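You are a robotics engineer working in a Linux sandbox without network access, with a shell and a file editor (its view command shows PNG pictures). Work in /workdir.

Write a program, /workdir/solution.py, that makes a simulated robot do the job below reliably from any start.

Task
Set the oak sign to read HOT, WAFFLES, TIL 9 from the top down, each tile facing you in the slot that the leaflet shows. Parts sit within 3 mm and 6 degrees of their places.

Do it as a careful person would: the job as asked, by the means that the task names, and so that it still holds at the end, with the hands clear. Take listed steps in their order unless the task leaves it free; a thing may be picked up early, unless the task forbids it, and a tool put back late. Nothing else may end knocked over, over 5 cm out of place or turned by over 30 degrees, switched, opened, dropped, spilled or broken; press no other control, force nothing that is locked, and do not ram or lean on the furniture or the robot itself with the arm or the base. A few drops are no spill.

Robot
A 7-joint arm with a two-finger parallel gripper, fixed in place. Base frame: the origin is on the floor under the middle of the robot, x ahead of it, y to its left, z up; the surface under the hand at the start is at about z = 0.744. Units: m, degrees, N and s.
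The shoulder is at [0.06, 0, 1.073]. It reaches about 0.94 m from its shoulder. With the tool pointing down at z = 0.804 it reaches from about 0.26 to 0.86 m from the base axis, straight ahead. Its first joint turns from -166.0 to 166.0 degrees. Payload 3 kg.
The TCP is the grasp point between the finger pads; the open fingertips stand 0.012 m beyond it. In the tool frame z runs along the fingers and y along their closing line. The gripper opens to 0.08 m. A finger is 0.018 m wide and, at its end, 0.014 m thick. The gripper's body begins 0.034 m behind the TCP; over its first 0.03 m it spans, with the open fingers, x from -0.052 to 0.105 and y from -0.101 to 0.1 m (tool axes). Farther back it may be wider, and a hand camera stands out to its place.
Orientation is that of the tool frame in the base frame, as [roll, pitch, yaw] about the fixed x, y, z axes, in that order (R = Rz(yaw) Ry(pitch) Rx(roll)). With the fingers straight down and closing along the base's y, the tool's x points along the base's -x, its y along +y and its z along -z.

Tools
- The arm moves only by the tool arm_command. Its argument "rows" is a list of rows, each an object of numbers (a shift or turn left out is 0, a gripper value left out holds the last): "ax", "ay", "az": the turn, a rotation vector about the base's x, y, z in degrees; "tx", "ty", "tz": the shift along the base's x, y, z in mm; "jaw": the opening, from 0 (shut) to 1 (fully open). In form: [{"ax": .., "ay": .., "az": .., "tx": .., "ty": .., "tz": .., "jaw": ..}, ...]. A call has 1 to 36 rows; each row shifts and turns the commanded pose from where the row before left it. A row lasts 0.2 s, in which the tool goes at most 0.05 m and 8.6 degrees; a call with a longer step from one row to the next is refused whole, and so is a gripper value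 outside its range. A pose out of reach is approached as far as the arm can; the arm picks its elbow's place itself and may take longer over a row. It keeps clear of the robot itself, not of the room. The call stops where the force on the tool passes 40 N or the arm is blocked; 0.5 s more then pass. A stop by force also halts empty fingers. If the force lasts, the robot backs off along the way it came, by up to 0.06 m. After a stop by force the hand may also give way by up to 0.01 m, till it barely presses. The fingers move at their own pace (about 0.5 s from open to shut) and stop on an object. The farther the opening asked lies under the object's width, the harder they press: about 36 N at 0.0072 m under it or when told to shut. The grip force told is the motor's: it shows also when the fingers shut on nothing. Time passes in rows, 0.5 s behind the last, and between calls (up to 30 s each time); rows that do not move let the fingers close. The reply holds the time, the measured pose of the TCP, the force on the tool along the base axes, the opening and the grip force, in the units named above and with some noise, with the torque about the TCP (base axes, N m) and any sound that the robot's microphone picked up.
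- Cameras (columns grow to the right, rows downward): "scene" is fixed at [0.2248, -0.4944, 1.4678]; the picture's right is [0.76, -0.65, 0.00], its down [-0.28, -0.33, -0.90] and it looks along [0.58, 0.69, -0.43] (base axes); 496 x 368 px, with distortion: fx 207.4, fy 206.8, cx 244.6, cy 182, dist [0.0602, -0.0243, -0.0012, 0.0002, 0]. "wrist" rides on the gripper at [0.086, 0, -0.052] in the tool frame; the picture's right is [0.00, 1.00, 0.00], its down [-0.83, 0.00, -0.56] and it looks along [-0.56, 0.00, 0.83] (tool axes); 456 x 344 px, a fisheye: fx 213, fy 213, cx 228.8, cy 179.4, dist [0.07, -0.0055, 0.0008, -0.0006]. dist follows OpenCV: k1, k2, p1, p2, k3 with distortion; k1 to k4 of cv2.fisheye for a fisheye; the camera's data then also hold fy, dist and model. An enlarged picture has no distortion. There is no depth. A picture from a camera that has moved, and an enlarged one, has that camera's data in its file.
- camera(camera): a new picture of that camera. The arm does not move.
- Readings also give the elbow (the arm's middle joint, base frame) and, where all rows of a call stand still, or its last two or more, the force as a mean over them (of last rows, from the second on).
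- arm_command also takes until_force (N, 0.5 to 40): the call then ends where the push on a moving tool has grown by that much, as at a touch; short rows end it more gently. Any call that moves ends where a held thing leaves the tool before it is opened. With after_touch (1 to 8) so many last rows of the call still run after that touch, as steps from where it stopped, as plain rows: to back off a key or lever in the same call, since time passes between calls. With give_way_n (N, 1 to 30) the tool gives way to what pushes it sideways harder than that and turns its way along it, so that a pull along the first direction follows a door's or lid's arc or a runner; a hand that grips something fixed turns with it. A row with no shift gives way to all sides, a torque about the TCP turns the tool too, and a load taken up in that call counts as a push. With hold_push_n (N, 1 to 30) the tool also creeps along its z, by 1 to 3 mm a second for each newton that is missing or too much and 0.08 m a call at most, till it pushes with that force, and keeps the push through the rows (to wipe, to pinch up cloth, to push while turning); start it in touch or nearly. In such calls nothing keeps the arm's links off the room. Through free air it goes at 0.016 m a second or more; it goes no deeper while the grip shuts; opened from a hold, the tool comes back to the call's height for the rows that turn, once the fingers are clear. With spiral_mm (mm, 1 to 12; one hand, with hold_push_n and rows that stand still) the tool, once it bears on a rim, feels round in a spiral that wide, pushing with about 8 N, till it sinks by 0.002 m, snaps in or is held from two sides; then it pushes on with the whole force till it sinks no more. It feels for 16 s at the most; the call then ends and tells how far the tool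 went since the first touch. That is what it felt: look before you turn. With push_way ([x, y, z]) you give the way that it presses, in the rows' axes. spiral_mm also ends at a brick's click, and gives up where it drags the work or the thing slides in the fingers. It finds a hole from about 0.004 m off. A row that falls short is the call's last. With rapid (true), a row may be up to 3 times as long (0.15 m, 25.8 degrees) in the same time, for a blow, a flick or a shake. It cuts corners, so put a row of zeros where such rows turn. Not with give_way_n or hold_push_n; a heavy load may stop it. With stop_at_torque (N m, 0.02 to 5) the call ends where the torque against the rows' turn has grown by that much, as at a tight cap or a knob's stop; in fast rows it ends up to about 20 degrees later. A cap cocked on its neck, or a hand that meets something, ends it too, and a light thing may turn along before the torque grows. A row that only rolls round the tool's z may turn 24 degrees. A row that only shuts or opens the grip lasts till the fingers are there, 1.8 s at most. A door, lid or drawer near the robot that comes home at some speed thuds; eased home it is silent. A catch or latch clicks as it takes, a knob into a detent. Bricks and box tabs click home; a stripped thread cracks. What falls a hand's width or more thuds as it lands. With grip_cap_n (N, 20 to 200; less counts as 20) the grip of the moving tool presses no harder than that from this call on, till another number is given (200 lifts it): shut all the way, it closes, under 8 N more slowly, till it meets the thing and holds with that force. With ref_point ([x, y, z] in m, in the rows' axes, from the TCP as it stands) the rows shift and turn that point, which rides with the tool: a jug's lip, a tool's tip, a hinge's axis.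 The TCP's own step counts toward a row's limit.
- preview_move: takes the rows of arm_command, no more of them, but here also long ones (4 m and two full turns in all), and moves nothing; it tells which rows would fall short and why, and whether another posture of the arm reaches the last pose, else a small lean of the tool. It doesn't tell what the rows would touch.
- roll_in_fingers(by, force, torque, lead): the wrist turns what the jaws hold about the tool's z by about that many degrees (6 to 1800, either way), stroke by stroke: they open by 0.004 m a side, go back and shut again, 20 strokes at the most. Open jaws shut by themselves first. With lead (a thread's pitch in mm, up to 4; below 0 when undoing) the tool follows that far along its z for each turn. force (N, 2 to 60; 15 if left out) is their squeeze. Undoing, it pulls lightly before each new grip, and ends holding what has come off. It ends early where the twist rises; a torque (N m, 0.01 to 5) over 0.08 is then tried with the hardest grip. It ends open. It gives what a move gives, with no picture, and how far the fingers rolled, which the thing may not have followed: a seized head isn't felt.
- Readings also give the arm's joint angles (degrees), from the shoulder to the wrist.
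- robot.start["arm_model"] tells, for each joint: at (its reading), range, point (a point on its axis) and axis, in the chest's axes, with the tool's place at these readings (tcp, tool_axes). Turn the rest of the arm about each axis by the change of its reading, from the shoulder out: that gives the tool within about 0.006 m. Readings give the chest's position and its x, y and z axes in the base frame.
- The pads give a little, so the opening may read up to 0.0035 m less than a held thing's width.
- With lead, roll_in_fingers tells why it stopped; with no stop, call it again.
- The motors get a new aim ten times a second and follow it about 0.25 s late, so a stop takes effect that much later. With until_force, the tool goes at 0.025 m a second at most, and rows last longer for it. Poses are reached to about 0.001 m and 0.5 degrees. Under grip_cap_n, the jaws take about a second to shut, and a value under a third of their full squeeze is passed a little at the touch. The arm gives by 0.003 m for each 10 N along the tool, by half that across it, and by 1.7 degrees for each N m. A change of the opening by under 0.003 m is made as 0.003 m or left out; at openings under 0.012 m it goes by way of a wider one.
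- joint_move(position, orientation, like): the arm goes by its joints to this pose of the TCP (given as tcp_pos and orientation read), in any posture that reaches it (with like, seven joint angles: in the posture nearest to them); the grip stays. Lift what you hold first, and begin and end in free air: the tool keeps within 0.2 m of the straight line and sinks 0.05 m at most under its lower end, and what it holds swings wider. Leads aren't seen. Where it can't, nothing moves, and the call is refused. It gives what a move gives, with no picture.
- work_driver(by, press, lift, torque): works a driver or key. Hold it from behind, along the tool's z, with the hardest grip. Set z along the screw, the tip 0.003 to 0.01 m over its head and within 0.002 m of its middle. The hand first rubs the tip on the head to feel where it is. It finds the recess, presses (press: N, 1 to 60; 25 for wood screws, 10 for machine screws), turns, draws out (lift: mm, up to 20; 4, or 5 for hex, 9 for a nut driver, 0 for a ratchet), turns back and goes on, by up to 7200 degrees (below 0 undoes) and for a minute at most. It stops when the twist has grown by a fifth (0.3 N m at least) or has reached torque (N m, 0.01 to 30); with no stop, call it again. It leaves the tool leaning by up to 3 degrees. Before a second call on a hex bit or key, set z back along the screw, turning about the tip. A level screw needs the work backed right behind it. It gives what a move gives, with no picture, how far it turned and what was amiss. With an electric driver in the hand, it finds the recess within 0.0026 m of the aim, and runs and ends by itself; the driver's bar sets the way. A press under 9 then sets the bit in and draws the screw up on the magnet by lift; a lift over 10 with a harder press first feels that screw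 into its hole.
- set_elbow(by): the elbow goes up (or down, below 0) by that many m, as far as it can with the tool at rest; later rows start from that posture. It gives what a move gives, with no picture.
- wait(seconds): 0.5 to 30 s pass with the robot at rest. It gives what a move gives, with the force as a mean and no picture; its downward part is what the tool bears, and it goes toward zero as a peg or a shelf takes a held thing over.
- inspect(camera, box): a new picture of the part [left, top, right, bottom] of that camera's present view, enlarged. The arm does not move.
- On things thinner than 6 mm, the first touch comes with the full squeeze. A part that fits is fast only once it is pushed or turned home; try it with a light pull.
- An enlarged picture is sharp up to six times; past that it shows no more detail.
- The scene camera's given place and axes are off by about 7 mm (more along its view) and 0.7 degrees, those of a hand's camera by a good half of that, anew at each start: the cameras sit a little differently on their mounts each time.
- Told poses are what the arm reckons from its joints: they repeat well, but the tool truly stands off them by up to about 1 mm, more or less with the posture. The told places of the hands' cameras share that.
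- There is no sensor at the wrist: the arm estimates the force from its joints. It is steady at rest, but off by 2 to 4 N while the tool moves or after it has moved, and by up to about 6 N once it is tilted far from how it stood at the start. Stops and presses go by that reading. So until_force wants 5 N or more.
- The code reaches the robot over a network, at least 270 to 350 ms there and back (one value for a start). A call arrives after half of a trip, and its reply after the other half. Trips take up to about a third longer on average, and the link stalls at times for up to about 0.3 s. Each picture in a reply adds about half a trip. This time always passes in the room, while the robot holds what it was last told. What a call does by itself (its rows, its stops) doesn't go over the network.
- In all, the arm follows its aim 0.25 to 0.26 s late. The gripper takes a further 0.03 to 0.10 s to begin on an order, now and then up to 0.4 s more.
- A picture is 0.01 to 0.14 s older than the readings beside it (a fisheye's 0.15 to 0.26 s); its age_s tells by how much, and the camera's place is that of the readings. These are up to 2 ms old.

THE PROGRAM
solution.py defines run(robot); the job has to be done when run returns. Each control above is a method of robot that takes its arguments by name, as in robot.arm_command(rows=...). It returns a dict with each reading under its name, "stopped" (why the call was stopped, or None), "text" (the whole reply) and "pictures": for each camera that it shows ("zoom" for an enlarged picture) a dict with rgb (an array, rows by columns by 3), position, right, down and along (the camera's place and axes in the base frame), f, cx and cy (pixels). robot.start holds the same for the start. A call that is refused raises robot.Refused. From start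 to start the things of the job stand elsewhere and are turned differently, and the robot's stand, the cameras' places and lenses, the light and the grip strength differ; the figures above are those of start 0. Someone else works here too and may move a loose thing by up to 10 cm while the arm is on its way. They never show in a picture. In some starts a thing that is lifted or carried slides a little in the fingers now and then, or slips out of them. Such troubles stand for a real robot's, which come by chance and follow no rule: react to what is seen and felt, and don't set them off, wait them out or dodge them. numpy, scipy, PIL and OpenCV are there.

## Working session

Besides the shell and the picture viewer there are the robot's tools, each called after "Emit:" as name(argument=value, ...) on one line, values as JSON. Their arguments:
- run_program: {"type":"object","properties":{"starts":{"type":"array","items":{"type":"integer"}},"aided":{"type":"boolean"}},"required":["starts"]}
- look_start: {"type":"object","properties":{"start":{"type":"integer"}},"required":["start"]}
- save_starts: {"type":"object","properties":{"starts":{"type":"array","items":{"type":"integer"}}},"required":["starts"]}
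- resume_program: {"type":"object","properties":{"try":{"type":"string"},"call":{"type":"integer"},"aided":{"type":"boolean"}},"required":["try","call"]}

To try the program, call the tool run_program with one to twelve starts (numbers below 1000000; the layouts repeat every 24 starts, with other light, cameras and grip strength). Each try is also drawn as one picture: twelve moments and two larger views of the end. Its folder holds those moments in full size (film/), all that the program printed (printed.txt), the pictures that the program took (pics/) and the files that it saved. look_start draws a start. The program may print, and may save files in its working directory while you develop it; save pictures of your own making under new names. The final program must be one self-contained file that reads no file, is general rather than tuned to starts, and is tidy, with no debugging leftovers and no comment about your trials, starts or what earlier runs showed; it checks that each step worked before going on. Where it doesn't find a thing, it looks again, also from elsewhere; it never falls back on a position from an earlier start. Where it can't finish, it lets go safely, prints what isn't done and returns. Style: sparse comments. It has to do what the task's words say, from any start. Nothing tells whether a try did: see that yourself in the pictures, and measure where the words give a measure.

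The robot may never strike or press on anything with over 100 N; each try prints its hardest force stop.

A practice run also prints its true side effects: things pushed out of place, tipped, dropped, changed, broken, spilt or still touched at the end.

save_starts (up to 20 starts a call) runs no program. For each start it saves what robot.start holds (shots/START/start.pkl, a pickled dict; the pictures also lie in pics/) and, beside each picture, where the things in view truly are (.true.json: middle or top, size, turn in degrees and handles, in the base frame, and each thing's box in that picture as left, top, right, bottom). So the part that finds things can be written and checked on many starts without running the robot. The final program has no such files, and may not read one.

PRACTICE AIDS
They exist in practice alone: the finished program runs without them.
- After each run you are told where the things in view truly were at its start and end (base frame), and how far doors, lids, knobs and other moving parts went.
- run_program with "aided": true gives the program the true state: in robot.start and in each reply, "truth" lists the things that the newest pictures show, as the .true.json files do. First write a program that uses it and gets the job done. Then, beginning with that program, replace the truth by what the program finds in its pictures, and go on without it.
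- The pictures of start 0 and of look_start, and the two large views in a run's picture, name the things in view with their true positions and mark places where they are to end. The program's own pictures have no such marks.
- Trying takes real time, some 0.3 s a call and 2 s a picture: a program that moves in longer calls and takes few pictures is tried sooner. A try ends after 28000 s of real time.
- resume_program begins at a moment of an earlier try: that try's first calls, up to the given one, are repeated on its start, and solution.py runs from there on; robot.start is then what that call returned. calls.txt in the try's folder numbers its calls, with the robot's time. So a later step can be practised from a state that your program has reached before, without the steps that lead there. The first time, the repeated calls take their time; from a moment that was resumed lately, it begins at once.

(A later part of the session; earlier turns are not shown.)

```bash
cd /workdir && cat src/e_plan.py
```

```text
# ---------------------------------------------------------------- planning

CLEAR, TIGHT = 0.0025, 0.0008  # room to leave round the hand, and round the fingers at a loose tile
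PLAY = 0.008  # by which the fingers open round a thing
REGRIP_COST, OUT_OF_REACH_COST = 7.0, 25.0


def ranked(choices):
    costs, poses = zip(*sorted(choices, key=lambda choice: choice[0]))
    return np.array(costs), np.array(poses)


# Tool poses in a tile's frame: the side of the camera, the tilt, the shift along the tile, and the depth of the grip.
TILTS = (0, 8, -8, 16, -16, 23, -23, 30, -30)
GRASP_COSTS, GRASPS = ranked(
    ((tilt / 14) ** 2 + abs(along) / 8 + ((20 - deep) / 7) ** 2,
     shift(along / 1000, 0, TILE_HEIGHT - deep / 1000) @ turn("y", tilt) @ shift(z=FINGERTIP) @ turn("z", side) @ DOWN)
    for side, tilt, along, deep in product((0, 180), TILTS, (0, 6, -6), (20, 16, 13, 11)))

# Poses in which a tile is let go, in its seat's frame. Leaning forward and only part of the way in, it keeps
# the hand off the rows above. The last is kept for a tile that sits badly in the fingers.
ENTRY_COSTS, ENTRIES = ranked(
    ((lean / 6) ** 2 + ((11 - deep) / 5) ** 2, shift(z=TAB - deep / 2000) @ turn("x", lean) @ shift(z=-deep / 2000))
    for lean, deep in ((0, 11), (3, 11), (3, 8), (6, 7), (6, 5), (8, 5), (9, 3.5)))

# Grips across the stand's top tier, in the stand's frame.
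STAND_GRIPS = np.array([shift(x, 0.05, 0.088) @ turn("y", tilt) @ shift(z=FINGERTIP) @ turn("z", side) @ DOWN
                        for x, tilt, side in product((0, 0.066, -0.066, 0.125, -0.125), (0, 15, -15), (0, 180))])
TIER = 0.05

# Slanting grips across a lying tile's width, in its frame, with which it can be stood up.
STANDING_GRASPS = np.array([shift(0, -0.013, 0.04) @ turn("x", 90 - tilt) @ turn("z", -90) @ DOWN for tilt in (39, 47)])
DRAG_OPENING = 0.012


def loose_grasps(pose):
    """Costs, tool poses and openings for taking a tile however it lies: across its width, faces or length."""
    holds = ([(0, 0, z) for z in (0.046, 0.035, 0.022)],
             [(x, 0, z) for x in (-0.009, 0, 0.009) for z in (0.049, 0.034, 0.02)] + [(0, 0, 0.008)],
             [(x, 0, TILE_HEIGHT / 2) for x in (0, 0.007, -0.007)])
    for axis, points in enumerate(holds):
        for levelled in ((1, 0.5, 0) if abs(pose[2, axis]) > 0.05 else (1,)):
            for askew, side in product((0, 18, -18), (1, -1)):
                closing = side * apply(turn("z", askew), unit(pose[:3, axis] * [1, 1, levelled]))
                misfit = np.degrees(np.arccos(min(abs(closing @ pose[:3, axis]), 1)))
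                if misfit > 30 or abs(closing[2]) > 0.6:
                    continue
                upright = np.eye(4)
                ahead = unit(np.cross(closing, [0, 0, -1]))
                upright[:3, :3] = np.c_[ahead, closing, np.cross(ahead, closing)]
                extent = width(inv(upright) @ pose)
                for play in (0.012, 0.005):
                    choices = []
                    for tilt, point, deep in product((0, 15, -15, 27, -27, 39, -39, 47, -47), points, (0.002, 0.007)):
                        lowest = FINGERTIP * np.cos(np.radians(tilt)) + 0.009 * np.sin(np.radians(abs(tilt)))
                        tool = shift(*apply(pose, point)) @ shift(z=lowest - deep) @ upright @ turn("y", tilt)
                        off_middle = 40 * norm(np.subtract(point, TILE_MIDDLE[:3, 3]))
                        choices.append(((min(abs(tilt), 40) / 35) ** 2 + (misfit / 10) ** 2 + off_middle + 0.012 / play - 100 * deep, tool))
                    yield *ranked(choices), min(extent + play, FULL_OPENING), misfit < 3 and axis < 2


def tries(tool, failed):
    return sum(apart(tool, other, 0.03) < 0.015 for other in failed)


def by_faces(held):
    return width(held) < 0.02


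def release_opening(held):
    return width(held) + (PLAY if by_faces(held) else PLAY / 2)


def effort(tools, opening, obstacles, clear=CLEAR):
    """The cost of taking tool poses and coming down to them; infinite where it cannot be done."""
    flat = tools.reshape(-1, 4, 4)
    shape = (PALM + CAMERA).grown(CLEAR - clear) + fingers(opening)
    ok = clearance(flat, shape, obstacles) >= clear
    ok[ok] = clearance(shift(z=0.02) @ flat[ok], shape, obstacles) >= clear
    costs = np.full(len(flat), np.inf)
    posture = Posture(flat[ok])
    costs[ok] = 50 * np.maximum(posture.stretch - 0.685, 0) + 0.1 * np.maximum(abs(posture.roll) - 150, 0)
    return costs.reshape(tools.shape[:-2])


def varied(costs, tools):
    """The cheapest choice for each way that the tool can point."""
    chosen = {}
    for k in np.argsort(costs)[:np.isfinite(costs).sum()]:
        chosen.setdefault(tuple(np.round(tools[k, 0, [0, 2]], 2)), k)
    return costs[list(chosen.values())], tools[list(chosen.values())]


@cache
def sign_entries(target):
    """Costs and tool poses in the stand's frame, by entry and grasp, that keep clear of the finished sign."""
    stand = new_stand()
    stand.tiles = WANTED
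    tools = stand.seat(target) @ ENTRIES[:-1, None] @ GRASPS
    room = hand(TILE_THICK + PLAY).gap(tools.reshape(-1, 4, 4), stand.boxes(target)).reshape(tools.shape[:2])
    return np.where(room >= CLEAR + 0.0005, ENTRY_COSTS[:-1, None], np.inf), tools


class Planner:
    """Chooses grips, slots and places; it moves nothing."""

    def __init__(self, scene):
        self.scene, self.stand = scene, scene.stand

    def pick_costs(self, holder, slot, facing):
        tools = holder.pose @ holder.seat(slot, facing) @ GRASPS
        return GRASP_COSTS + effort(tools, PICK_OPENING, self.scene.obstacles(holder, slot))

    def setting_costs(self, target):
        """By grasp, the cost of setting a tile into a slot of the sign."""
        if target is None:
            return np.zeros(len(GRASPS))
        costs, tools = sign_entries(target)
        costs, ok = costs.copy(), np.isfinite(costs)
        costs[ok] += effort(self.stand.pose @ tools[ok], TILE_THICK + PLAY, self.scene.obstacles(self.stand, target))
        return costs.min(0)

    def entry(self, holder, slot, facing, held):
        """The pose in its holder's frame in which to let the held tile go, or None."""
        poses = holder.seat(slot, facing) @ ENTRIES
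        for obstacles in (self.scene.obstacles(holder, slot).grown(slack) for slack in (0, -0.0015)):
            costs = ENTRY_COSTS + effort(holder.pose @ poses @ inv(held), release_opening(held), obstacles)
            if np.isfinite(costs.min()):
                return poses[costs.argmin()]
        return None

    def parking_places(self, target):
        """Free slots from which a tile could be taken to the target, each with the cost of that."""
        onward = self.setting_costs(target)
        places = [(holder, slot, facing) for holder in self.scene.holders for slot in range(7 if holder is self.stand else 9)
                  for facing in FACINGS if slot not in holder.tiles and not (holder is self.stand and slot in WANTED)]
        costs = {place: (self.pick_costs(*place) + onward).min() + 2 * (place[0] is self.stand) for place in places}
        return {place: cost for place, cost in costs.items() if np.isfinite(cost)}

    def parking_costs(self, places, grasps):
        """By place and grasp, the cost of standing a tile there."""
        opening, slack = release_opening(inv(grasps[0])), 0.002 if by_faces(inv(grasps[0])) else -0.001
        return np.reshape([cost + effort(holder.pose @ holder.seat(slot, facing) @ ENTRIES[0] @ grasps, opening,
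                                         self.scene.obstacles(holder, slot).grown(slack))
                           for (holder, slot, facing), cost in places.items()], (len(places), len(grasps)))

    def parking(self, held, target, near):
        places = self.parking_places(target)
        costs = self.parking_costs(places, inv(held)[None])[:, 0]
        costs += [5 * norm(apply(holder.pose, holder.mouths[slot]) - near) for holder, slot, _ in places]
        return list(places)[costs.argmin()] if np.isfinite(costs.min(initial=np.inf)) else None

    def loose_grasp(self, pose, failed):
        """The tool pose and opening for a loose tile, if possible such that it can be stood in a slot; or None."""
        obstacles, places = self.scene.ground() + self.scene.dark(), self.parking_places(None)
        best, least = None, np.inf
        for costs, tools, opening, true in loose_grasps(pose):
            costs = costs + effort(tools, opening, obstacles + TILE.at(pose), clear=TIGHT)
            ok = np.flatnonzero(np.isfinite(costs))
            costs[ok] += [4 + 5 * tries(tools[k], failed) for k in ok]
            if true and len(ok) and costs.min() - 4 < least:
                costs[ok] -= 4 * np.isfinite(self.parking_costs(places, inv(pose) @ tools[ok])).any(0)
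            if costs.min() < least:
                best, least = (tools[costs.argmin()], opening), costs.min()
        return best

    def drag(self, pose, failed):
        """Tool poses, from and to, that draw a loose tile along under the fingertips to where it can be gripped; or None."""
        ground = self.scene.ground()
        obstacles, middle = ground + self.scene.dark(), (pose @ TILE_MIDDLE)[:3, 3]
        grid = np.array([(*way, yaw) for way in square(0.1, 0.01).reshape(-1, 3) for yaw in range(-60, 61, 15)])
        grid = grid[abs(ground.top(middle + grid[:, :3]) - ground.top(middle)) < 0.002]
        moves = np.array([[level(*middle + share * way[:3], share * way[3]) for share in (1, 0.75, 0.5, 0.25)]
                          for way in grid]) @ shift(*-middle)
        room = min(TILE.gap(pose[None], obstacles)[0], 0) - 0.002
        free = (TILE.gap((moves @ pose).reshape(-1, 4, 4), obstacles) > room).reshape(-1, 4).all(1)
        grid, moves = grid[free], moves[free]
        flat = level(*middle, bearing(pose[:3, 2]) + 90) @ shift(z=FINGERTIP - 0.001)
        costs = np.minimum(*(effort(moves[:, :1] @ flat @ turn("z", yaw) @ np.array([DOWN, turn("y", 180)]), opening,
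                                    obstacles.grown([0.003, 0.003, 0]), TIGHT).min(1) for yaw, opening in ((90, 0.05), (0, 0.07))))
        costs += 30 * norm(grid * [1, 1, 1, 0.0007], axis=1)
        ways = np.array([(azimuth(middle), radius(middle), middle[2] + 0.004 - 0.00015 * lean, spin, 0, lean)
                         for lean in (0, -20, -35, -50) for spin in range(-180 if lean else -270, 1, 180 if lean else 30)])
        presses = from_polar(ways) @ shift(z=-FINGERTIP)
        press_costs = effort(presses, DRAG_OPENING, obstacles, TIGHT) - ways[:, 5] / 10 + [tries(tool, failed) for tool in presses]
        for k in np.argsort(costs)[:min(np.isfinite(costs).sum(), 200)]:
            total = press_costs + effort(moves[k][:, None] @ presses, DRAG_OPENING, obstacles, TIGHT).max(0)
            if np.isfinite(total.min()):
                return presses[total.argmin()], moves[k, 0] @ presses[total.argmin()]
        return None

    def laying(self, held, near):
        """A tool pose that lays the held tile on the free table, if possible so that it can be stood up; or None."""
        scene = self.scene
        spots = square(0.6, 0.025).reshape(-1, 3) + [*near[:2], scene.table + TILE_THICK / 2]
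        room = np.minimum(scene.around().distance(spots).min(1), scene.inside_table(spots) + 0.04)
        usable = (room > 0.045) & (radius(spots) > 0.35) & (radius(spots) < 0.78)
        places = (shifts(spots[usable])[:, None] @ [turn("z", yaw) for yaw in range(0, 360, 20)])
        costs = 2 * norm(spots - near, axis=1)[usable, None] + 60 * np.maximum(0.08 - room[usable, None], 0)
        flat = turn("x", 90) @ inv(TILE_MIDDLE)
        retakes = STANDING_GRASPS[np.isfinite(self.parking_costs(self.parking_places(None), STANDING_GRASPS)).any(0)]
        again = effort(places[:, :, None] @ flat @ retakes, 0.06, scene.around().grown(0.008) + scene.table_box(), TIGHT)
        again = again.min(2, initial=10)
        costs = (costs + again + (np.roll(again, 1, axis=1) + np.roll(again, -1, axis=1)) / 4).ravel()
        opening = min(width(held) + 0.02, FULL_OPENING)
        lean_costs, lying = ranked(((lean / 20) ** 2, turn(axis, lean) @ flat @ turn("z", side))
                                   for axis, lean, side in product("xy", (0, 20, -20, 40, -40, 65, -65), (0, 180)))
        lying = np.array([shift(z=-0.002 - (TILE + fingers(opening).at(inv(held))).at(pose).corners()[:, 2].min()) @ pose
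                          for pose in lying])
        best, least, obstacles = None, np.inf, scene.obstacles()
        for k in np.argsort(costs)[:1500]:
            if costs[k] >= least:
                break
            tools = places.reshape(-1, 4, 4)[k] @ lying @ inv(held)
            total = costs[k] + lean_costs + effort(tools, opening, obstacles, TIGHT)
            if total.min() < least:
                best, least = tools[total.argmin()], total.min()
        return best

    def handles(self, holder):
        """Costs, tool poses in the holder's frame and the opening for sliding it by its top tier or by a tile."""
        if holder is self.stand:
            ok = hand(TIER + PLAY).gap(STAND_GRIPS, holder.boxes()) >= CLEAR
            return 4 * abs(STAND_GRIPS[ok, 0, 2]), STAND_GRIPS[ok], TIER + PLAY
        choices = [varied(np.where(hand(PICK_OPENING).gap(holder.seat(slot) @ GRASPS, holder.boxes(slot)) >= CLEAR,
                                   GRASP_COSTS / 2, np.inf), holder.seat(slot) @ GRASPS)
                   for slot, tile in holder.tiles.items() if tile.letter != "?"]
        costs, tools = map(np.concatenate, zip(*choices, (GRASP_COSTS[:0], GRASPS[:0])))
        return costs, tools, PICK_OPENING

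    def slide(self, holder, uses, homeward=False):
        """The handle, opening and goal of a slide that is worth making; or None.

        Each use holds the costs and tool poses, in the holder's frame, of the ways to do one step; the first is due now.
        """
        scene, heavy = self.scene, holder is self.stand
        homeward = homeward and apart(holder.pose, holder.home) > (0.033 if heavy else 0.02)
        others = scene.around(holder)
        obstacles = others + scene.table_box()

        def drawbacks(poses, total, slack=0.0, limit=np.inf):
            if homeward:
                total = total + [500 * max(apart(pose, holder.home) - 0.006, 0) for pose in poses]
            for rank, (costs, tools) in enumerate(uses):
                hopeful = total < limit
                costs = costs - costs.min(initial=OUT_OF_REACH_COST)
                costs = costs + effort(poses[hopeful, None] @ tools, PICK_OPENING, obstacles.grown(slack))
                total[hopeful] += np.minimum(costs.min(1, initial=np.inf), OUT_OF_REACH_COST if rank else 200)
            return total

        least = drawbacks(holder.pose[None], np.zeros(1))[0] - (12 if heavy else 4)
        grip_costs, grips, opening = self.handles(holder)
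        grip_costs = grip_costs + effort(holder.pose @ grips, opening, obstacles)
        if least <= 0 or not np.isfinite(grip_costs).any():
            return None
        moves = shifts((square(0.084, 0.012) if heavy or homeward else square(0.15, 0.015)).reshape(-1, 3))
        turns = np.array([turn("z", yaw) for yaw in range(-27, 28, 9 if heavy else 27)])
        goals = (moves[:, None] @ (holder.home if homeward else holder.pose) @ turns).reshape(-1, 4, 4)
        room = min(holder.body.gap(holder.pose[None], others)[0] - 0.001, 0.008)
        goals = goals[(holder.body.gap(goals, others) >= room) & (scene.inside_table(goals[:, :3, 3]) > 0.02)]
        lever = 0.55 * norm(holder.body.halves[-1, :2])  # of the table's drag against a turn
        ways = (goals - holder.pose)[:, :3, 3]
        swings = lever * np.radians(wrap(bearing(goals[:, :3, 0]) - bearing(holder.pose[:3, 0])))
        lengths = np.hypot(norm(ways, axis=1), swings)
        costs = drawbacks(goals, (60 if heavy else 15) * lengths + 2 * (abs(swings) > 0.005), 0.006, least)
        best = None
        for k in np.argsort(costs):
            if costs[k] >= least:
                break
            poses = np.array([blend(holder.pose, goals[k], share) for share in (0.25, 0.5, 0.75, 1)])
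            twist = np.cross(grips[:, :3, 3] @ holder.pose[:3, :3].T, ways[k])[:, 2] - lever * swings[k]
            total = (costs[k] + grip_costs + (twist / (0.05 * lengths[k] + 1e-9)) ** 2
                     + effort(poses[:, None] @ grips, opening, obstacles).max(0))
            if total.min() < least and holder.body.gap(poses, others).min() >= room:
                best, least = (grips[total.argmin()], opening, goals[k]), total.min()
        return best

    def stand_slide(self, targets):
        uses = [varied((costs + GRASP_COSTS).ravel(), tools.reshape(-1, 4, 4)) for costs, tools in map(sign_entries, targets)]
        return self.slide(self.stand, uses, homeward=not targets)

    def rack_slide(self, rack, needs):
        """Needs are (slot, target). Before its last tile in reach is taken, a rack goes back to its place."""
        uses = []
        for slot, target in needs:
            tools = rack.seat(slot, rack.tiles[slot].facing) @ GRASPS
            ok = hand(PICK_OPENING).gap(tools, rack.boxes(slot)) >= CLEAR
            uses.append(varied(np.where(ok, GRASP_COSTS + np.minimum(self.setting_costs(target), REGRIP_COST), np.inf), tools))
        staying = np.array([rack.seat(slot) for slot in rack.tiles if slot not in dict(needs)]).reshape(-1, 1, 4, 4)
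        later = effort(rack.home @ staying @ GRASPS[:2], PICK_OPENING, self.scene.around(rack))
        return self.slide(rack, uses, homeward=not needs or len(needs) == 1 and not np.isfinite(later).any())
```

```bash
cd /workdir && cat src/f_job.py; cat dev.py; cat extra.py
```

```text
# ---------------------------------------------------------------- the job

NUDGES = ((0, 0), (0, 0), (0.002, 0.0008), (-0.002, -0.0008), (-0.002, 0.0008), (0.002, -0.0008))


class Job:
    def __init__(self, robot):
        self.arm = Arm(robot)
        self.scene = Scene(self.arm)
        self.stand, self.plan = self.scene.stand, Planner(self.scene)
        self.tile = self.target = None  # the tile that is out of its slot, and the slot of the sign that it is for
        self.last_seen = None
        self.failed_grasps = []
        self.given_up = set()
        self.proofread = False

    def missing(self):
        tiles = self.stand.tiles
        return [slot for slot, letter in WANTED.items() if slot not in tiles or (tiles[slot].letter, tiles[slot].facing) != (letter, 1)]

    def moves(self):
        """What is left to do, as (holder, slot, target): row by row, and in a row the farthest tile first."""
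        missing = self.missing()
        spare = [(holder, slot) for holder in self.scene.holders for slot in holder.tiles
                 if holder is not self.stand or slot in missing or slot not in WANTED]
        spare.sort(key=lambda place: -radius(apply(place[0].home, place[0].mouths[place[1]])) - (place[0] is self.stand))
        targets = [target for target in missing if target not in self.given_up]
        moves = []
        for holder, slot in spare:
            target = next((target for target in targets if WANTED[target] == holder.tiles[slot].letter), None)
            if target is not None:
                targets.remove(target)
                moves.append((holder, slot, target))
        unread = [(holder, slot, None) for holder, slot in spare if targets and holder.tiles[slot].letter == "?"]
        return sorted(moves, key=lambda move: move[2] // 7) + unread

    # -- handling

    def approach(self, holder, tool, height, opening=None):
        """Goes over a tool pose, given in the holder's frame; False if the holder is no longer there."""
        self.scene.go(within_reach(shift(z=height) @ holder.pose @ tool)[0], opening)
        return self.scene.check(holder, tool[:3, 3] - [0, 0, 0.04]) is not None

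    def take(self, tool, expected, slack=0.003):
        """Comes down to a tool pose and shuts the fingers on something of the expected width."""
        arm, opening = self.arm, self.arm.opening
        arm.move(within_reach(shift(z=0.03) @ tool))
        arm.move([shift(z=0.018) @ tool, tool], step=0.006, until_force=12)
        arm.grip(0)
        if not max(expected - slack, 0.004) < arm.opening < expected + 0.003:
            arm.grip(opening)
            raise Trouble("the fingers did not find what they were to hold")

    def pick(self, holder, slot, grasp, target):
        arm, seat = self.arm, holder.seat(slot, holder.tiles[slot].facing)
        if self.approach(holder, seat @ grasp, 0.075, PICK_OPENING):
            self.take(holder.pose @ seat @ grasp, TILE_THICK)
            arm.held = inv(grasp)
            arm.held[[0, 2], 3] = (inv(arm.pose) @ holder.pose @ seat)[[0, 2], 3]
            self.tile, self.target = holder.tiles.pop(slot), target
            arm.rise(0.03)

    def check_grip(self, knocked):
        """Sees how a tile held by its faces sits in the fingers; True if it sits as known."""
        arm = self.arm
        view = arm.look(apply(arm.pose @ arm.held, [0, 0, 0.025]), zoom=80)
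        pose = fit_slip(view.tool @ arm.held, view, knocked)
        if pose is None or apart(pose, view.tool @ arm.held) < 0.0015:
            return True
        arm.held = inv(view.tool) @ pose
        return False

    def insert(self, holder, slot, facing):
        """Stands the held tile in a slot; False if it would not go in."""
        arm = self.arm
        for attempt, nudge in enumerate(NUDGES):
            entry = self.plan.entry(holder, slot, facing, arm.held)
            if entry is not None:
                if not self.approach(holder, entry @ inv(arm.held), 0.05):
                    continue
                if by_faces(arm.held) and not self.check_grip(knocked=attempt > 0):
                    entry = self.plan.entry(holder, slot, facing, arm.held)
            if entry is None:
                raise Trouble("the tile cannot be brought to its slot as it is held")
            tool = holder.pose @ shift(*nudge) @ entry @ inv(arm.held)
            mouth = holder.mouths[slot][2]
            if arm.follow([shift(z=mouth - entry[2, 3] + 0.005) @ tool], step=0.015, until_force=10):
                arm.follow([tool], step=0.003, until_force=8)
            if mouth - (inv(holder.pose) @ arm.pose @ arm.held)[2, 3] > min(mouth - entry[2, 3] - 0.0012, 0.006):
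                self.let_go(release_opening(arm.held))
                if not self.scene.unseated(holder, [(slot, facing)]):
                    self.settle(holder, slot, facing)
                return True
            arm.rise(0.025)
        return False

    def let_go(self, opening):
        arm = self.arm
        self.last_seen, arm.held = (arm.pose @ arm.held @ TILE_MIDDLE)[:3, 3], None
        arm.grip(min(opening, FULL_OPENING))
        arm.rise(0.06)

    def settle(self, holder, slot, facing):
        """Notes that the tile now stands in this slot, and reads it if it has been out of the hand."""
        known, tile = self.target is not None, self.tile
        self.tile = self.target = self.last_seen = None
        self.failed_grasps, self.proofread = [], False
        holder.tiles[slot] = Tile(tile.letter, facing) if known else Tile()
        if not known:
            self.scene.read_tiles(holder, FACINGS)

    def lay_down(self):
        arm = self.arm
        tool = self.plan.laying(arm.held, arm.pose[:3, 3])
        if tool is None:
            raise Trouble("there is no free place to lay the tile")
        self.scene.go(within_reach(shift(z=0.04) @ tool)[0])
        arm.follow([tool], step=0.005, until_force=6)
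        self.target = None
        self.let_go(arm.opening + 0.02)

    def put_away(self):
        """Brings the held tile to the sign, else to a free slot for a new grip, else onto the table."""
        arm, plan = self.arm, self.plan
        place = self.stand, self.target, 1
        if self.target is None or self.target in self.stand.tiles or plan.entry(*place, arm.held) is None:
            sure = abs(arm.opening - width(arm.held)) < 0.003
            place = plan.parking(arm.held, self.target, arm.pose[:3, 3]) if sure else None
        if place is None or not self.insert(*place):
            self.lay_down()

    def retrieve(self):
        """Finds the tile that is neither in the hand nor in a known slot, and picks it up or draws it clear."""
        arm, scene = self.arm, self.scene
        self.target = None
        pose = scene.find_loose_tile(self.last_seen)
        if pose is None:
            return self.abandon("was not found")
        self.last_seen = (pose @ TILE_MIDDLE)[:3, 3]
        for holder, slot in scene.empty_slots(self.last_seen):
            if is_seated(pose, holder.pose @ holder.seat(slot)):
                return self.settle(holder, slot, 1)
        grasp = self.plan.loose_grasp(pose, self.failed_grasps)
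        drag = None if grasp else self.plan.drag(pose, self.failed_grasps)
        if not (grasp or drag) or len(self.failed_grasps) > 9:
            return self.abandon("could not be picked up")
        self.failed_grasps.append((grasp or drag)[0])
        if drag:
            return self.draw_along(*drag)
        tool, opening = grasp
        scene.go(within_reach(shift(z=0.06) @ tool)[0], opening)
        self.take(tool, width(inv(tool) @ pose), slack=0.03)
        arm.held, self.last_seen = squared(inv(arm.pose) @ pose), None
        return arm.rise(0.04)

    def draw_along(self, press, goal):
        arm = self.arm
        self.scene.go(within_reach(shift(z=0.04) @ press)[0], DRAG_OPENING)
        arm.follow([shift(z=0.015) @ press, shift(z=-0.003) @ press], step=0.004, until_force=6)
        arm.follow([shift(z=arm.aim[2, 3] - goal[2, 3]) @ goal], step=0.005, hold_push_n=8)
        self.last_seen = apply(arm.pose @ inv(press), self.last_seen)
        arm.rise(0.06)

    def abandon(self, why):
        print(f"A loose {self.tile.letter} {why}.")
        self.tile, self.last_seen, self.failed_grasps = None, None, []

    def slide(self, holder, grip, opening, goal):
        arm, heavy = self.arm, holder is self.stand
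        if not self.approach(holder, grip, 0.075, opening):
            return
        self.take(holder.pose @ grip, TIER if heavy else TILE_THICK)
        beyond = (0.007 if heavy else 0.002) / apart(holder.pose, goal)  # for the arm's give and the play
        shares = (0.25, 0.5, 0.75, 1 + beyond, 1 + beyond / 3)
        arm.follow([blend(holder.pose, goal, share) @ grip for share in shares], step=0.006)
        moved = arm.pose @ inv(grip)
        holder.pose = level(*moved[:2, 3], self.scene.table, bearing(moved[:3, 0]))
        arm.grip(opening)
        arm.rise(0.06)
        self.proofread = False
        self.scene.find_again(holder)
        self.scene.read_tiles(holder)

    # -- the order of work

    def arrange(self, holder, moves):
        """Slides the holder if these moves need that, or back to its place if there are none; True if it did."""
        if holder is self.stand:
            slide = self.plan.stand_slide([target for _, _, target in moves if target is not None])
        else:
            slide = self.plan.rack_slide(holder, [(slot, target) for source, slot, target in moves if source is holder])
        if slide:
            self.slide(holder, *slide)
        return slide is not None

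    def fetch(self, moves):
        holder, slot, target = moves[0]
        if moves[-1][2] is None and self.arrange(moves[-1][0], moves):
            return
        if target is None:
            self.given_up.update(self.missing())
            return
        if self.arrange(self.stand, moves) or (holder is not self.stand and self.arrange(holder, moves)):
            return
        picking, setting = self.plan.pick_costs(holder, slot, holder.tiles[slot].facing), self.plan.setting_costs(target)
        if target in self.stand.tiles or not np.isfinite(picking + setting).any():
            setting = self.plan.parking_costs(self.plan.parking_places(target), GRASPS).min(0, initial=np.inf)
        if np.isfinite(picking + setting).any():
            self.pick(holder, slot, GRASPS[np.argmin(picking + setting)], target)
        else:
            print(f"The {WANTED[target]} or its slot is out of reach.")
            self.given_up.add(target)

    def read_back(self):
        """Goes over the whole sign; a tile that does not stand right counts as loose."""
        stand = self.stand
        wrong = self.scene.unseated(stand, [(slot, tile.facing) for slot, tile in stand.tiles.items()])
        self.proofread = not wrong
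        if wrong:
            self.tile = stand.tiles.pop(wrong[0])
            self.last_seen = (stand.pose @ stand.seat(wrong[0]) @ TILE_MIDDLE)[:3, 3]

    def step(self):
        """Does what is due next; False when nothing is."""
        if self.tile and self.arm.held is None:
            self.retrieve()
        elif self.tile:
            self.put_away()
        elif self.moves():
            self.fetch(self.moves())
        elif not any(self.arrange(holder, []) for holder in self.scene.holders[::-1]):
            if self.proofread:
                return False
            self.read_back()
        return True

    def work(self):
        self.scene.survey()
        for rack in self.scene.racks:
            self.scene.read_tiles(rack)
        troubles = 0
        for _ in range(150):
            try:
                if not self.step():
                    return
            except Trouble as trouble:
                troubles += 1
                if troubles > 15:
                    raise
                print(f"Trying again: {trouble}.")
        raise Trouble("it takes too many steps")

    def leave(self):
        """Sets down what is still held and takes the hand clear."""
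        arm = self.arm
        if arm.held is not None:
            with suppress(Trouble):
                self.lay_down()
        if arm.held is not None:
            arm.follow([shift(z=self.scene.table - arm.aim[2, 3]) @ arm.aim], step=0.005, until_force=6)
            self.let_go(release_opening(arm.held))
        arm.rise(max(self.scene.table + 0.2 - arm.aim[2, 3], 0.02))


def run(robot):
    job = Job(robot)
    for stage in (job.work, job.leave):
        try:
            stage()
        except (Trouble, robot.Refused) as trouble:
            print(f"Stopped: {trouble}.")
    for slot in job.missing():
        print(f"Not done: {WANTED[slot]} in row {slot // 7 + 1}, slot {slot % 7 + 1}.")


# ======== dev harness
import pickle, time, traceback, sys
np.set_printoptions(precision=1, suppress=True, linewidth=220)
_out = None; _log = []; _n = [0]
def P(*a): print(f'[{_n[0]}]', *a, file=_out, flush=True)
def _p(T): return 'None' if T is None else f'({T[0,3]*1000:.1f},{T[1,3]*1000:.1f},{T[2,3]*1000:.1f},{bearing(T[:3,0]):.1f})'
class _Robot:
    def __init__(s, r): s.r = r; s.start = r.start; s.Refused = r.Refused
    def __getattr__(s, name):
        def f(**kw):
            _n[0] += 1
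            fr = sys._getframe(1); who = []
            while fr and len(who) < 4:
                if fr.f_code.co_name not in ('g', 'follow'): who.append(fr.f_code.co_name)
                fr = fr.f_back
            try: r = getattr(s.r, name)(**kw)
            except Exception as e: P('REFUSED', name, e); raise
            a = _J[0].arm if _J else None
            if 'tcp_pos' in r and name not in ('camera', 'inspect'):
                T = shift(*r['tcp_pos']) @ turn('xyz', r['orientation']); m, w = difference(a.aim, T)
                P('   mv' if name == 'arm_command' else '   ' + name, '<'.join(who[:3]), len(kw.get('rows', [])), f"t={r['time_s']}", 'err', m * 1000, w, 'F', r['ft_force'], 'w', r['width'], 'J', np.round(r['joint angles']).astype(int), 'STOP ' + r['stopped'] if r['stopped'] else '')
                extra = [l for l in r['text'].split('\n') if 'sound' in l.lower() or 'short' in l.lower() or 'hear' in l.lower() or 'leant' in l]
                if extra: P('NOTE', extra)
            sc = _J[0].scene
            state = dict(mount=a.mount, told=a.told_mount, held=a.held, opening=a.opening, leaflet=sc.leaflet, table=sc.table, holders=[(h.name, h.pose, {k: (t.letter, t.facing) for k, t in h.tiles.items()}) for h in sc.holders])
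            r2 = dict(r); r2['pictures'] = {c: dict(p, rgb=cv2.imencode('.png', np.asarray(p['rgb']))[1]) for c, p in (r.get('pictures') or {}).items()}
            _log.append((_n[0], name, who, r2, state))
            return r
        return f
_J = []
def _wrap(owner, name, show):
    f = getattr(owner, name) if owner else globals()[name]
    def g(*a, **k):
        t = time.process_time()
        try: r = f(*a, **k)
        except Trouble as e: P('TROUBLE in', name, e); raise
        P(name, show(r, *a), f'{time.process_time()-t:.1f}s'); return r
    setattr(owner, name, g) if owner else globals().__setitem__(name, g)
_fh = fit_holder
def fit_holder(h, g, v, *a, **k):
    p, f = _fh(h, g, v, *a, **k)
    if sys._getframe(1).f_code.co_name in ('check',): P('  fit', h.name, f'{f.share:.2f} n={f.count} d={apart(p,g)*1000:.1f}', _p(p))
    return p, f
_tl = lambda h: ' '.join(f'{k}{t.letter}{"+-"[t.facing<0]}{max(t.likeness.values(),default=0):.2f}' for k, t in h.tiles.items())
_wrap(Scene, 'best_fit', lambda r, s, h, *a: f'{h.name} {_p(r[0])} {r[1]:.2f}')
_wrap(None, 'fit_leaflet', lambda r, *a: f'{_p(r[0])} {r[1]:.2f}')
_wrap(None, 'fit_mount', lambda r, *a: f'{r[0][:3,3]*1000} {_p(r[1])} {r[2].share:.2f}')
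_wrap(Scene, 'read_tiles', lambda r, s, h, *a: _tl(h))
_wrap(Scene, 'find_again', lambda r, s, h, *a: f'AGAIN {h.name} {_p(h.pose)} home {_p(h.home)}')
_gs = lambda g: f'side {np.sign(g[0,0]):.0f} tilt {np.degrees(np.arcsin(g[0,2])):.0f} tip {apply(g,[0,0,FINGERTIP])[[0,2]]*1000-[0,59]}'
_wrap(Job, 'pick', lambda r, s, h, k, g, t: f'{WANTED[t]} {h.name} {k} {_gs(g)}')
_wrap(Job, 'insert', lambda r, s, h, k, f: f'{h.name} {k} {f} -> {r} {"UNSEATED" if r and s.tile else ""}')
_wrap(Job, 'slide', lambda r, s, h, g, o, goal: f'SLIDE {h.name} grip {g[:3,3]*1000} goal {_p(goal)} got {_p(h.pose)}')
_wrap(Job, 'lay_down', lambda r, s: f'LAID {s.last_seen*1000}')
_d = lambda g, r: f'{(inv(g)@r[0])[:3,3]*1000} {difference(np.eye(4), inv(g)@r[0])[1]} {r[1].share:.2f} n={r[1].count}'
_wrap(None, 'fit_slip', lambda r, g, *a: 'None' if r is None else f'{(inv(g)@r)[:3,3]*1000} {difference(np.eye(4), inv(g)@r)[1]}')
_ft = fit_tile
def fit_tile(g, *a, **k):
    r = _ft(g, *a, **k); w = sys._getframe(1).f_code.co_name
    if w.startswith(('check', 'stands')): P('  ' + w, _d(g, r))
    return r
_tp = lambda T: f'{(T@shift(z=.0295))[:3,3]*1000} normal {T[:3,1]*10} up {T[:3,2]*10}'
_wrap(None, 'dark_spots', lambda r, *a: f'LOOSE {np.array(r)*1000}'.replace('\n', ''))
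_wrap(None, 'find_tile', lambda r, *a: f'LOOSE {_tp(r[0])} {r[1]:.2f}')
_wrap(Planner, 'loose_grasp', lambda r, s, p, *a: 'LOOSE None' if r is None else f'LOOSE at {(inv(p)@r[0])[:3,3]*1000} closing {(inv(p)@r[0])[:3,1]*10} polar {polar(r[0])} open {r[1]*1000:.0f}')
exec(EXTRA)
_ji = Job.__init__
def _init(s, r): _ji(s, r); _J[:] = [s]
Job.__init__ = _init
_run = run
def run(robot):
    global _out
    _out = open('out.txt', 'w'); t = time.time(); _log.clear(); _n[0] = 0
    try: _run(_Robot(robot))
    except Exception: P('CRASH', traceback.format_exc()); print('CRASH', traceback.format_exc()[-600:])
    P('END real', round(time.time() - t), 'cpu', round(time.process_time()))
    pickle.dump(_log, open('log.pkl', 'wb'))
```

```bash
cd /workdir && cat dry.py; echo -------; cat dry2.py; echo ------; cat dryall.sh; echo -----; cat ed.py; cat sm.sh; cat lg.py; cat drops.py
```

```text
from lg import *
import sys,os,truth
def tp(s):
    T=truth.load(s); z=T[0]['foot_top_z'][0]; g=lambda t:level(*t['centre'][:2],z,t['yaw'])
    lf=[g(t) for t in T if 'leaflet' in t['name']]
    return g(T[0]),[g([t for t in T if t['name']=='letter h tile'][0]),g([t for t in T if t['name']=='letter t tile'][1])],lf[0] if lf else None
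KN={1:(10,1),25:(11,25),9:(10,9),57:(11,81),13:(11,13)}
ALL=[0,1,25,2,3,4,5,101,30,79,31,8,9,33,57,10,11,12,13,38,39,16,41,18,19,20,21,46,23]
def layout(s):
    S,R,L=tp(s)
    if s in KN: L=list(load(*KN[s]).values())[-1][4]['leaflet'].copy(); L[2,3]=S[2,3]
    if s==31: a=tp(79); L=S@inv(a[0])@a[2]
    if s==5: L=level(*(S[:2,3]+.4*unit(S[:2,3])),S[2,3],bearing(S[:3,3])-90)
    if L is None: L=level(*(S[:2,3]+.45*unit(S[:2,3]@turn('z',50)[:2,:2])),S[2,3],0)
    return S,R,L
class Fake:
    Refused=Exception
    def __init__(s,k): s.start=truth.start(k); s.pose=shift(*s.start['tcp_pos'])@turn('xyz',s.start['orientation']); s.w=.08; s.t=0; s.expect=.007
    def arm_command(s,rows,**k):
        for r in rows:
            v=np.array([r.get(q,0) for q in ROW_KEYS]); assert norm(v[:3])<=50 and norm(v[3:])<=8.6
            s.pose=s.pose.copy(); s.pose[:3,3]+=v[:3]/1000; s.pose[:3,:3]=Rotation.from_rotvec(v[3:],degrees=True).as_matrix()@s.pose[:3,:3]
            if 'jaw' in r: s.w=r['jaw']*.08 or s.expect
        s.t+=.2*len(rows)+.9
        return dict(tcp_pos=s.pose[:3,3],orientation=Rotation.from_matrix(s.pose[:3,:3]).as_euler('xyz',degrees=True),width=s.w,ft_force=[0,0,0],stopped=None,elbow=Posture(s.pose[None]).elbow[0])
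def make(s,out):
    S,R,L=layout(s); rb=Fake(s); J=Job(rb); sc=J.scene; sc.table=S[2,3]; sc.stand.pose=sc.stand.home=S; sc.leaflet=L
    for p,l in zip(R,('AEFFHILLM','OPSTTW69')):
        r=new_rack(); r.pose=r.home=p; r.tiles={k:Tile(c) for k,c in enumerate(l)}; sc.racks.append(r)
    sc.survey=lambda:J.arm.rise(1.13-J.arm.aim[2,3]); sc.read_tiles=lambda *a:None; sc.check=lambda *a:True; sc.find_again=lambda h:None; J.check_grip=lambda knocked:True
    def seated(h,fs):
        k=fs[0][0]
        if not(h is sc.stand and k in WANTED): out.append(f'(park {h.name}{k})')
        return []
    sc.unseated=seated; J.arm.raise_elbow=lambda f:None
    tk=J.take
    def take(tool,expected,*a,**k): rb.expect=expected; tk(tool,expected,*a,**k)
    J.take=take; pk=J.pick; sl=J.slide
    def pick(h,k,g,t): a=round(np.degrees(np.arcsin(g[0,2]))); out.append(WANTED[t]+(f'{a:+d}' if abs(a)>9 else '')); pk(h,k,g,t)
    def slide(h,g,o,goal,*a): out.append(f'[{"S12"[sc.holders.index(h)]}:{norm((goal-h.pose)[:2,3])*1000:.0f}/{difference(h.pose,goal)[1][2]:.0f}]'); sl(h,g,o,goal,*a)
    J.pick,J.slide=pick,slide
    return J
if __name__=='__main__':
  for s in list(map(int,sys.argv[1:])) or ALL:
    out=[]; J=make(s,out); t=time.time(); clean.print=lambda *a:out.append(a[0][:60]) if a[0][:60] not in out else None
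    try: J.work()
    except Trouble as e: out.append(str(e))
    print(s,' '.join(out),'| missing',J.missing(),'off',[int(apart(h.pose,h.home)*1000) for h in J.scene.holders],f'{J.arm.robot.t:.0f}s cpu {time.time()-t:.0f}',flush=True)
-------
from dry import *
class Done(Exception): pass
def trial(s,seed):
    rng=np.random.default_rng(seed); out=[]; J=make(s,out); sc=J.scene; clean.print=lambda *a:out.append(a[0][:50]) if a[0][:50] not in out else None
    sc.survey(); n=rng.integers(1,15); W={}
    while not(J.tile and len(J.missing())<=n):
        if not J.step(): return
    for _ in range(999):
        p=J.arm.pose[:3,3]+rng.normal(0,.07,3); p[2]=sc.ground().top(p)+.0035; T=level(*p,rng.uniform(0,360))@turn('x',90)@inv(TILE_MIDDLE)
        if TILE.gap(T[None],sc.ground().grown(-.001)+sc.dark().grown(-.001))[0]>0: break
    W['p']=T; out.clear(); letter=J.tile.letter; J.arm.held=None; J.arm.rise(.1); sc.find_loose_tile=lambda near:W['p']
    out.append(f'r={radius(p):.2f} z={(p[2]-sc.table)*1e3:.0f}')
    lg=J.plan.loose_grasp
    def g(p,f):
        r=lg(p,f)
        if r: q=inv(p)@r[0]; out.append('xyz'[abs(q[:3,1]).argmax()]+f'{np.degrees(np.arcsin(-q[2,2])):.0f}')
        return r
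    J.plan.loose_grasp=g; go=J.let_go; tk=J.take
    def take(tool,e,*a,**k): tk(tool,min((.007,.0376,.059,.05),key=lambda w:abs(w-e)) if 'slack' not in k else width(squared(inv(tool)@W['p'])),*a,**k)
    def let(o):
        T=J.arm.pose@J.arm.held@TILE_MIDDLE; W['p']=level(*T[:2,3],sc.table+.0035,bearing(T[:3,2])+90)@turn('x',90)@inv(TILE_MIDDLE); go(o)
    def rd(h,f=None):
        for k,t in h.tiles.items():
            if t.letter=='?': h.tiles[k]=Tile(letter,int(rng.choice([1,-1])))
    da=J.draw_along
    def dra(a,b): out.append(f'drag{norm((b-a)[:2,3])*1e3:.0f}/{difference(a,b)[1][2]:.0f}/lean{polar(a)[5]:.0f}'); W['p']=b@inv(a)@W['p']; da(a,b)
    J.draw_along=dra; J.let_go=let; sc.read_tiles=rd; J.take=take; t=time.time(); m=len(J.missing())
    for _ in range(30):
        try: J.step()
        except Trouble as e: clean.print(str(e))
        if len(J.missing())<m or 'loose' in out[-1]: break
    print(s,seed,'left',n,' '.join(out),f'cpu {time.time()-t:.0f}',flush=True)
if __name__=='__main__':
    k=int(sys.argv[1])
    for s in ALL:
        if s!=79: trial(s,1000*k+s)
------
OMP_NUM_THREADS=1 timeout 550 python dry.py 0 1 25 2 3 4 5 101 30 79 31 8 9 33 > d1.txt 2>&1 &
OMP_NUM_THREADS=1 timeout 550 python dry.py 57 10 11 12 13 38 39 16 41 18 19 20 21 46 23 > d2.txt 2>&1; wait; cat d1.txt d2.txt
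-----
class F:
    def __init__(s,n): import glob; s.n=glob.glob(f'/workdir/src/{n}*')[0] if '.' not in n else n
    def __enter__(s): s.s=open(s.n).read(); return s
    def __exit__(s,t,*a):
        if t is None: open(s.n,'w').write(s.s)
    def sub(s,a,b):
        assert a in s.s,a
        s.s=s.s.replace(a,b)
    def span(s,a,b,new):
        i=s.s.index(a); j=s.s.index(b,i+1) if b else len(s.s); s.s=s.s[:i]+new+s.s[j:]
# usage: sm.sh run start [pattern]
grep -E "${3:-STOP|TROUBLE|CRASH|SLIDE|LOOSE|LAID|UNSEATED|REFUSED|False}" runs/$(printf %03d $1)_start$2/out.txt | sed -E 's/stopped in row ([0-9]+): /r\1 /; s/; the commanded.*//; s/the force on the tool changed by as much as was asked/touch/; s/\(the readings.*//; s/ +/ /g' | cut -c1-${4:-210}
from clean import *
import clean,pickle,glob,time
from PIL import Image
np.set_printoptions(precision=2,suppress=True,linewidth=200)
def load(run,s):
    L=pickle.load(open(f'/workdir/runs/{run:03d}_start{s}/log.pkl','rb')); return {e[0]:e for e in L}
def view(e):
    n,name,who,r,st=e
    c,p=list(r['pictures'].items())[0]; p=dict(p,rgb=cv2.imdecode(p['rgb'],-1)); v=View(p)
    if c=='wrist' or (c=='zoom' and p['position'][2]<1.27):
        v.tool=v.camera@inv(st['told']); v.camera=v.tool@st['mount']; v.opening=st['opening']
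        if st['held'] is not None: v.held=TILE.at(st['held']).grown(.001)
    return v
def holders(e):
    out=[]
    for name,pose,tiles in e[4]['holders']:
        h=new_stand() if name=='stand' else new_rack(); h.pose=h.home=pose; h.tiles={k:Tile(*t) for k,t in tiles.items()}; out.append(h)
    return out
def draw(v,pts=None,k=2,gain=1,col=None):
    im=cv2.resize(np.uint8(255*(np.asarray(v.picture['rgb'])/255)**(1/gain)),None,fx=k,fy=k,interpolation=cv2.INTER_CUBIC)
    if pts is not None:
        for i,p in enumerate(v.project(pts)): cv2.circle(im,tuple(np.rint((p+.5)*k-.5).astype(int).tolist()),1,(0,255,0) if col is None or col[i] else (255,0,0),-1)
    return im
def mont(ims,n,out):
    h=max(i.shape[0] for i in ims); w=max(i.shape[1] for i in ims); M=np.zeros((h*((len(ims)+n-1)//n),w*n,3),np.uint8)
    for k,i in enumerate(ims): M[k//n*h:k//n*h+i.shape[0],k%n*w:k%n*w+i.shape[1]]=i
    Image.fromarray(M).save('/workdir/pics/'+out)
def overlay(e,hi,k=1.6):
    v=view(e); h=holders(e)[hi]; pose,f=fit_holder(h,h.pose,[v],height_doubt=.0002); E=holder_edges(h,pose,v,Boxes())
    px,nm,ok=find_edges(v,inv(v.camera)@pose,E,2); ok&=abs(dot(px-v.project(apply(pose,E[:,:3])),nm))<1.2
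    return draw(v,apply(pose,E[:,:3]),k,1.3,ok)
def scene(e):
    sc=Scene(type('A',(),{'pose':shift(.4,.28,1)})); H=holders(e); sc.stand=H[0]; sc.racks=H[1:]; sc.leaflet=e[4]['leaflet']; sc.table=e[4]['table']; return sc
from lg import *
import sys
for run in map(int,sys.argv[1:]):
  for d in sorted(glob.glob(f'runs/{run:03d}_start*')):
    s=int(d.split('start')[1]); L=load(run,s); ns=sorted(L); state={}
    for n in ns:
        e=L[n]; r=e[3]
        if 'width' in r and e[4]['held'] is not None and r['width']<.003 and e[1]=='arm_command':
            print(run,s,n,'DROP',e[2][:3],r['stopped'],'from',np.array(L[n-1][3].get('tcp_pos',0))*1000,'to',np.array(r['tcp_pos'])*1000)
        if not r.get('truth') or not e[4]['holders'] or len(e[4]['holders'])<3: continue
        for t in r['truth']:
            if t['name'].endswith('tile') and t['tilt']>25 and e[4]['held'] is None:
                k=t['name']; c=np.array(t['centre'])
                if k not in state:
                    sc=scene(e); h=min(sc.holders,key=lambda h:h.body.at(h.pose).distance(c).min())
                    print('   ',run,s,n,k,c*1000,'r',round(norm(c[:2]),2),'tilt',t['tilt'],'near',h.name,apply(inv(h.pose),c)*1000,'yaw rel',round(wrap(t['yaw']-bearing(h.pose[:3,0]))))
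                state[k]=c
    del L
```

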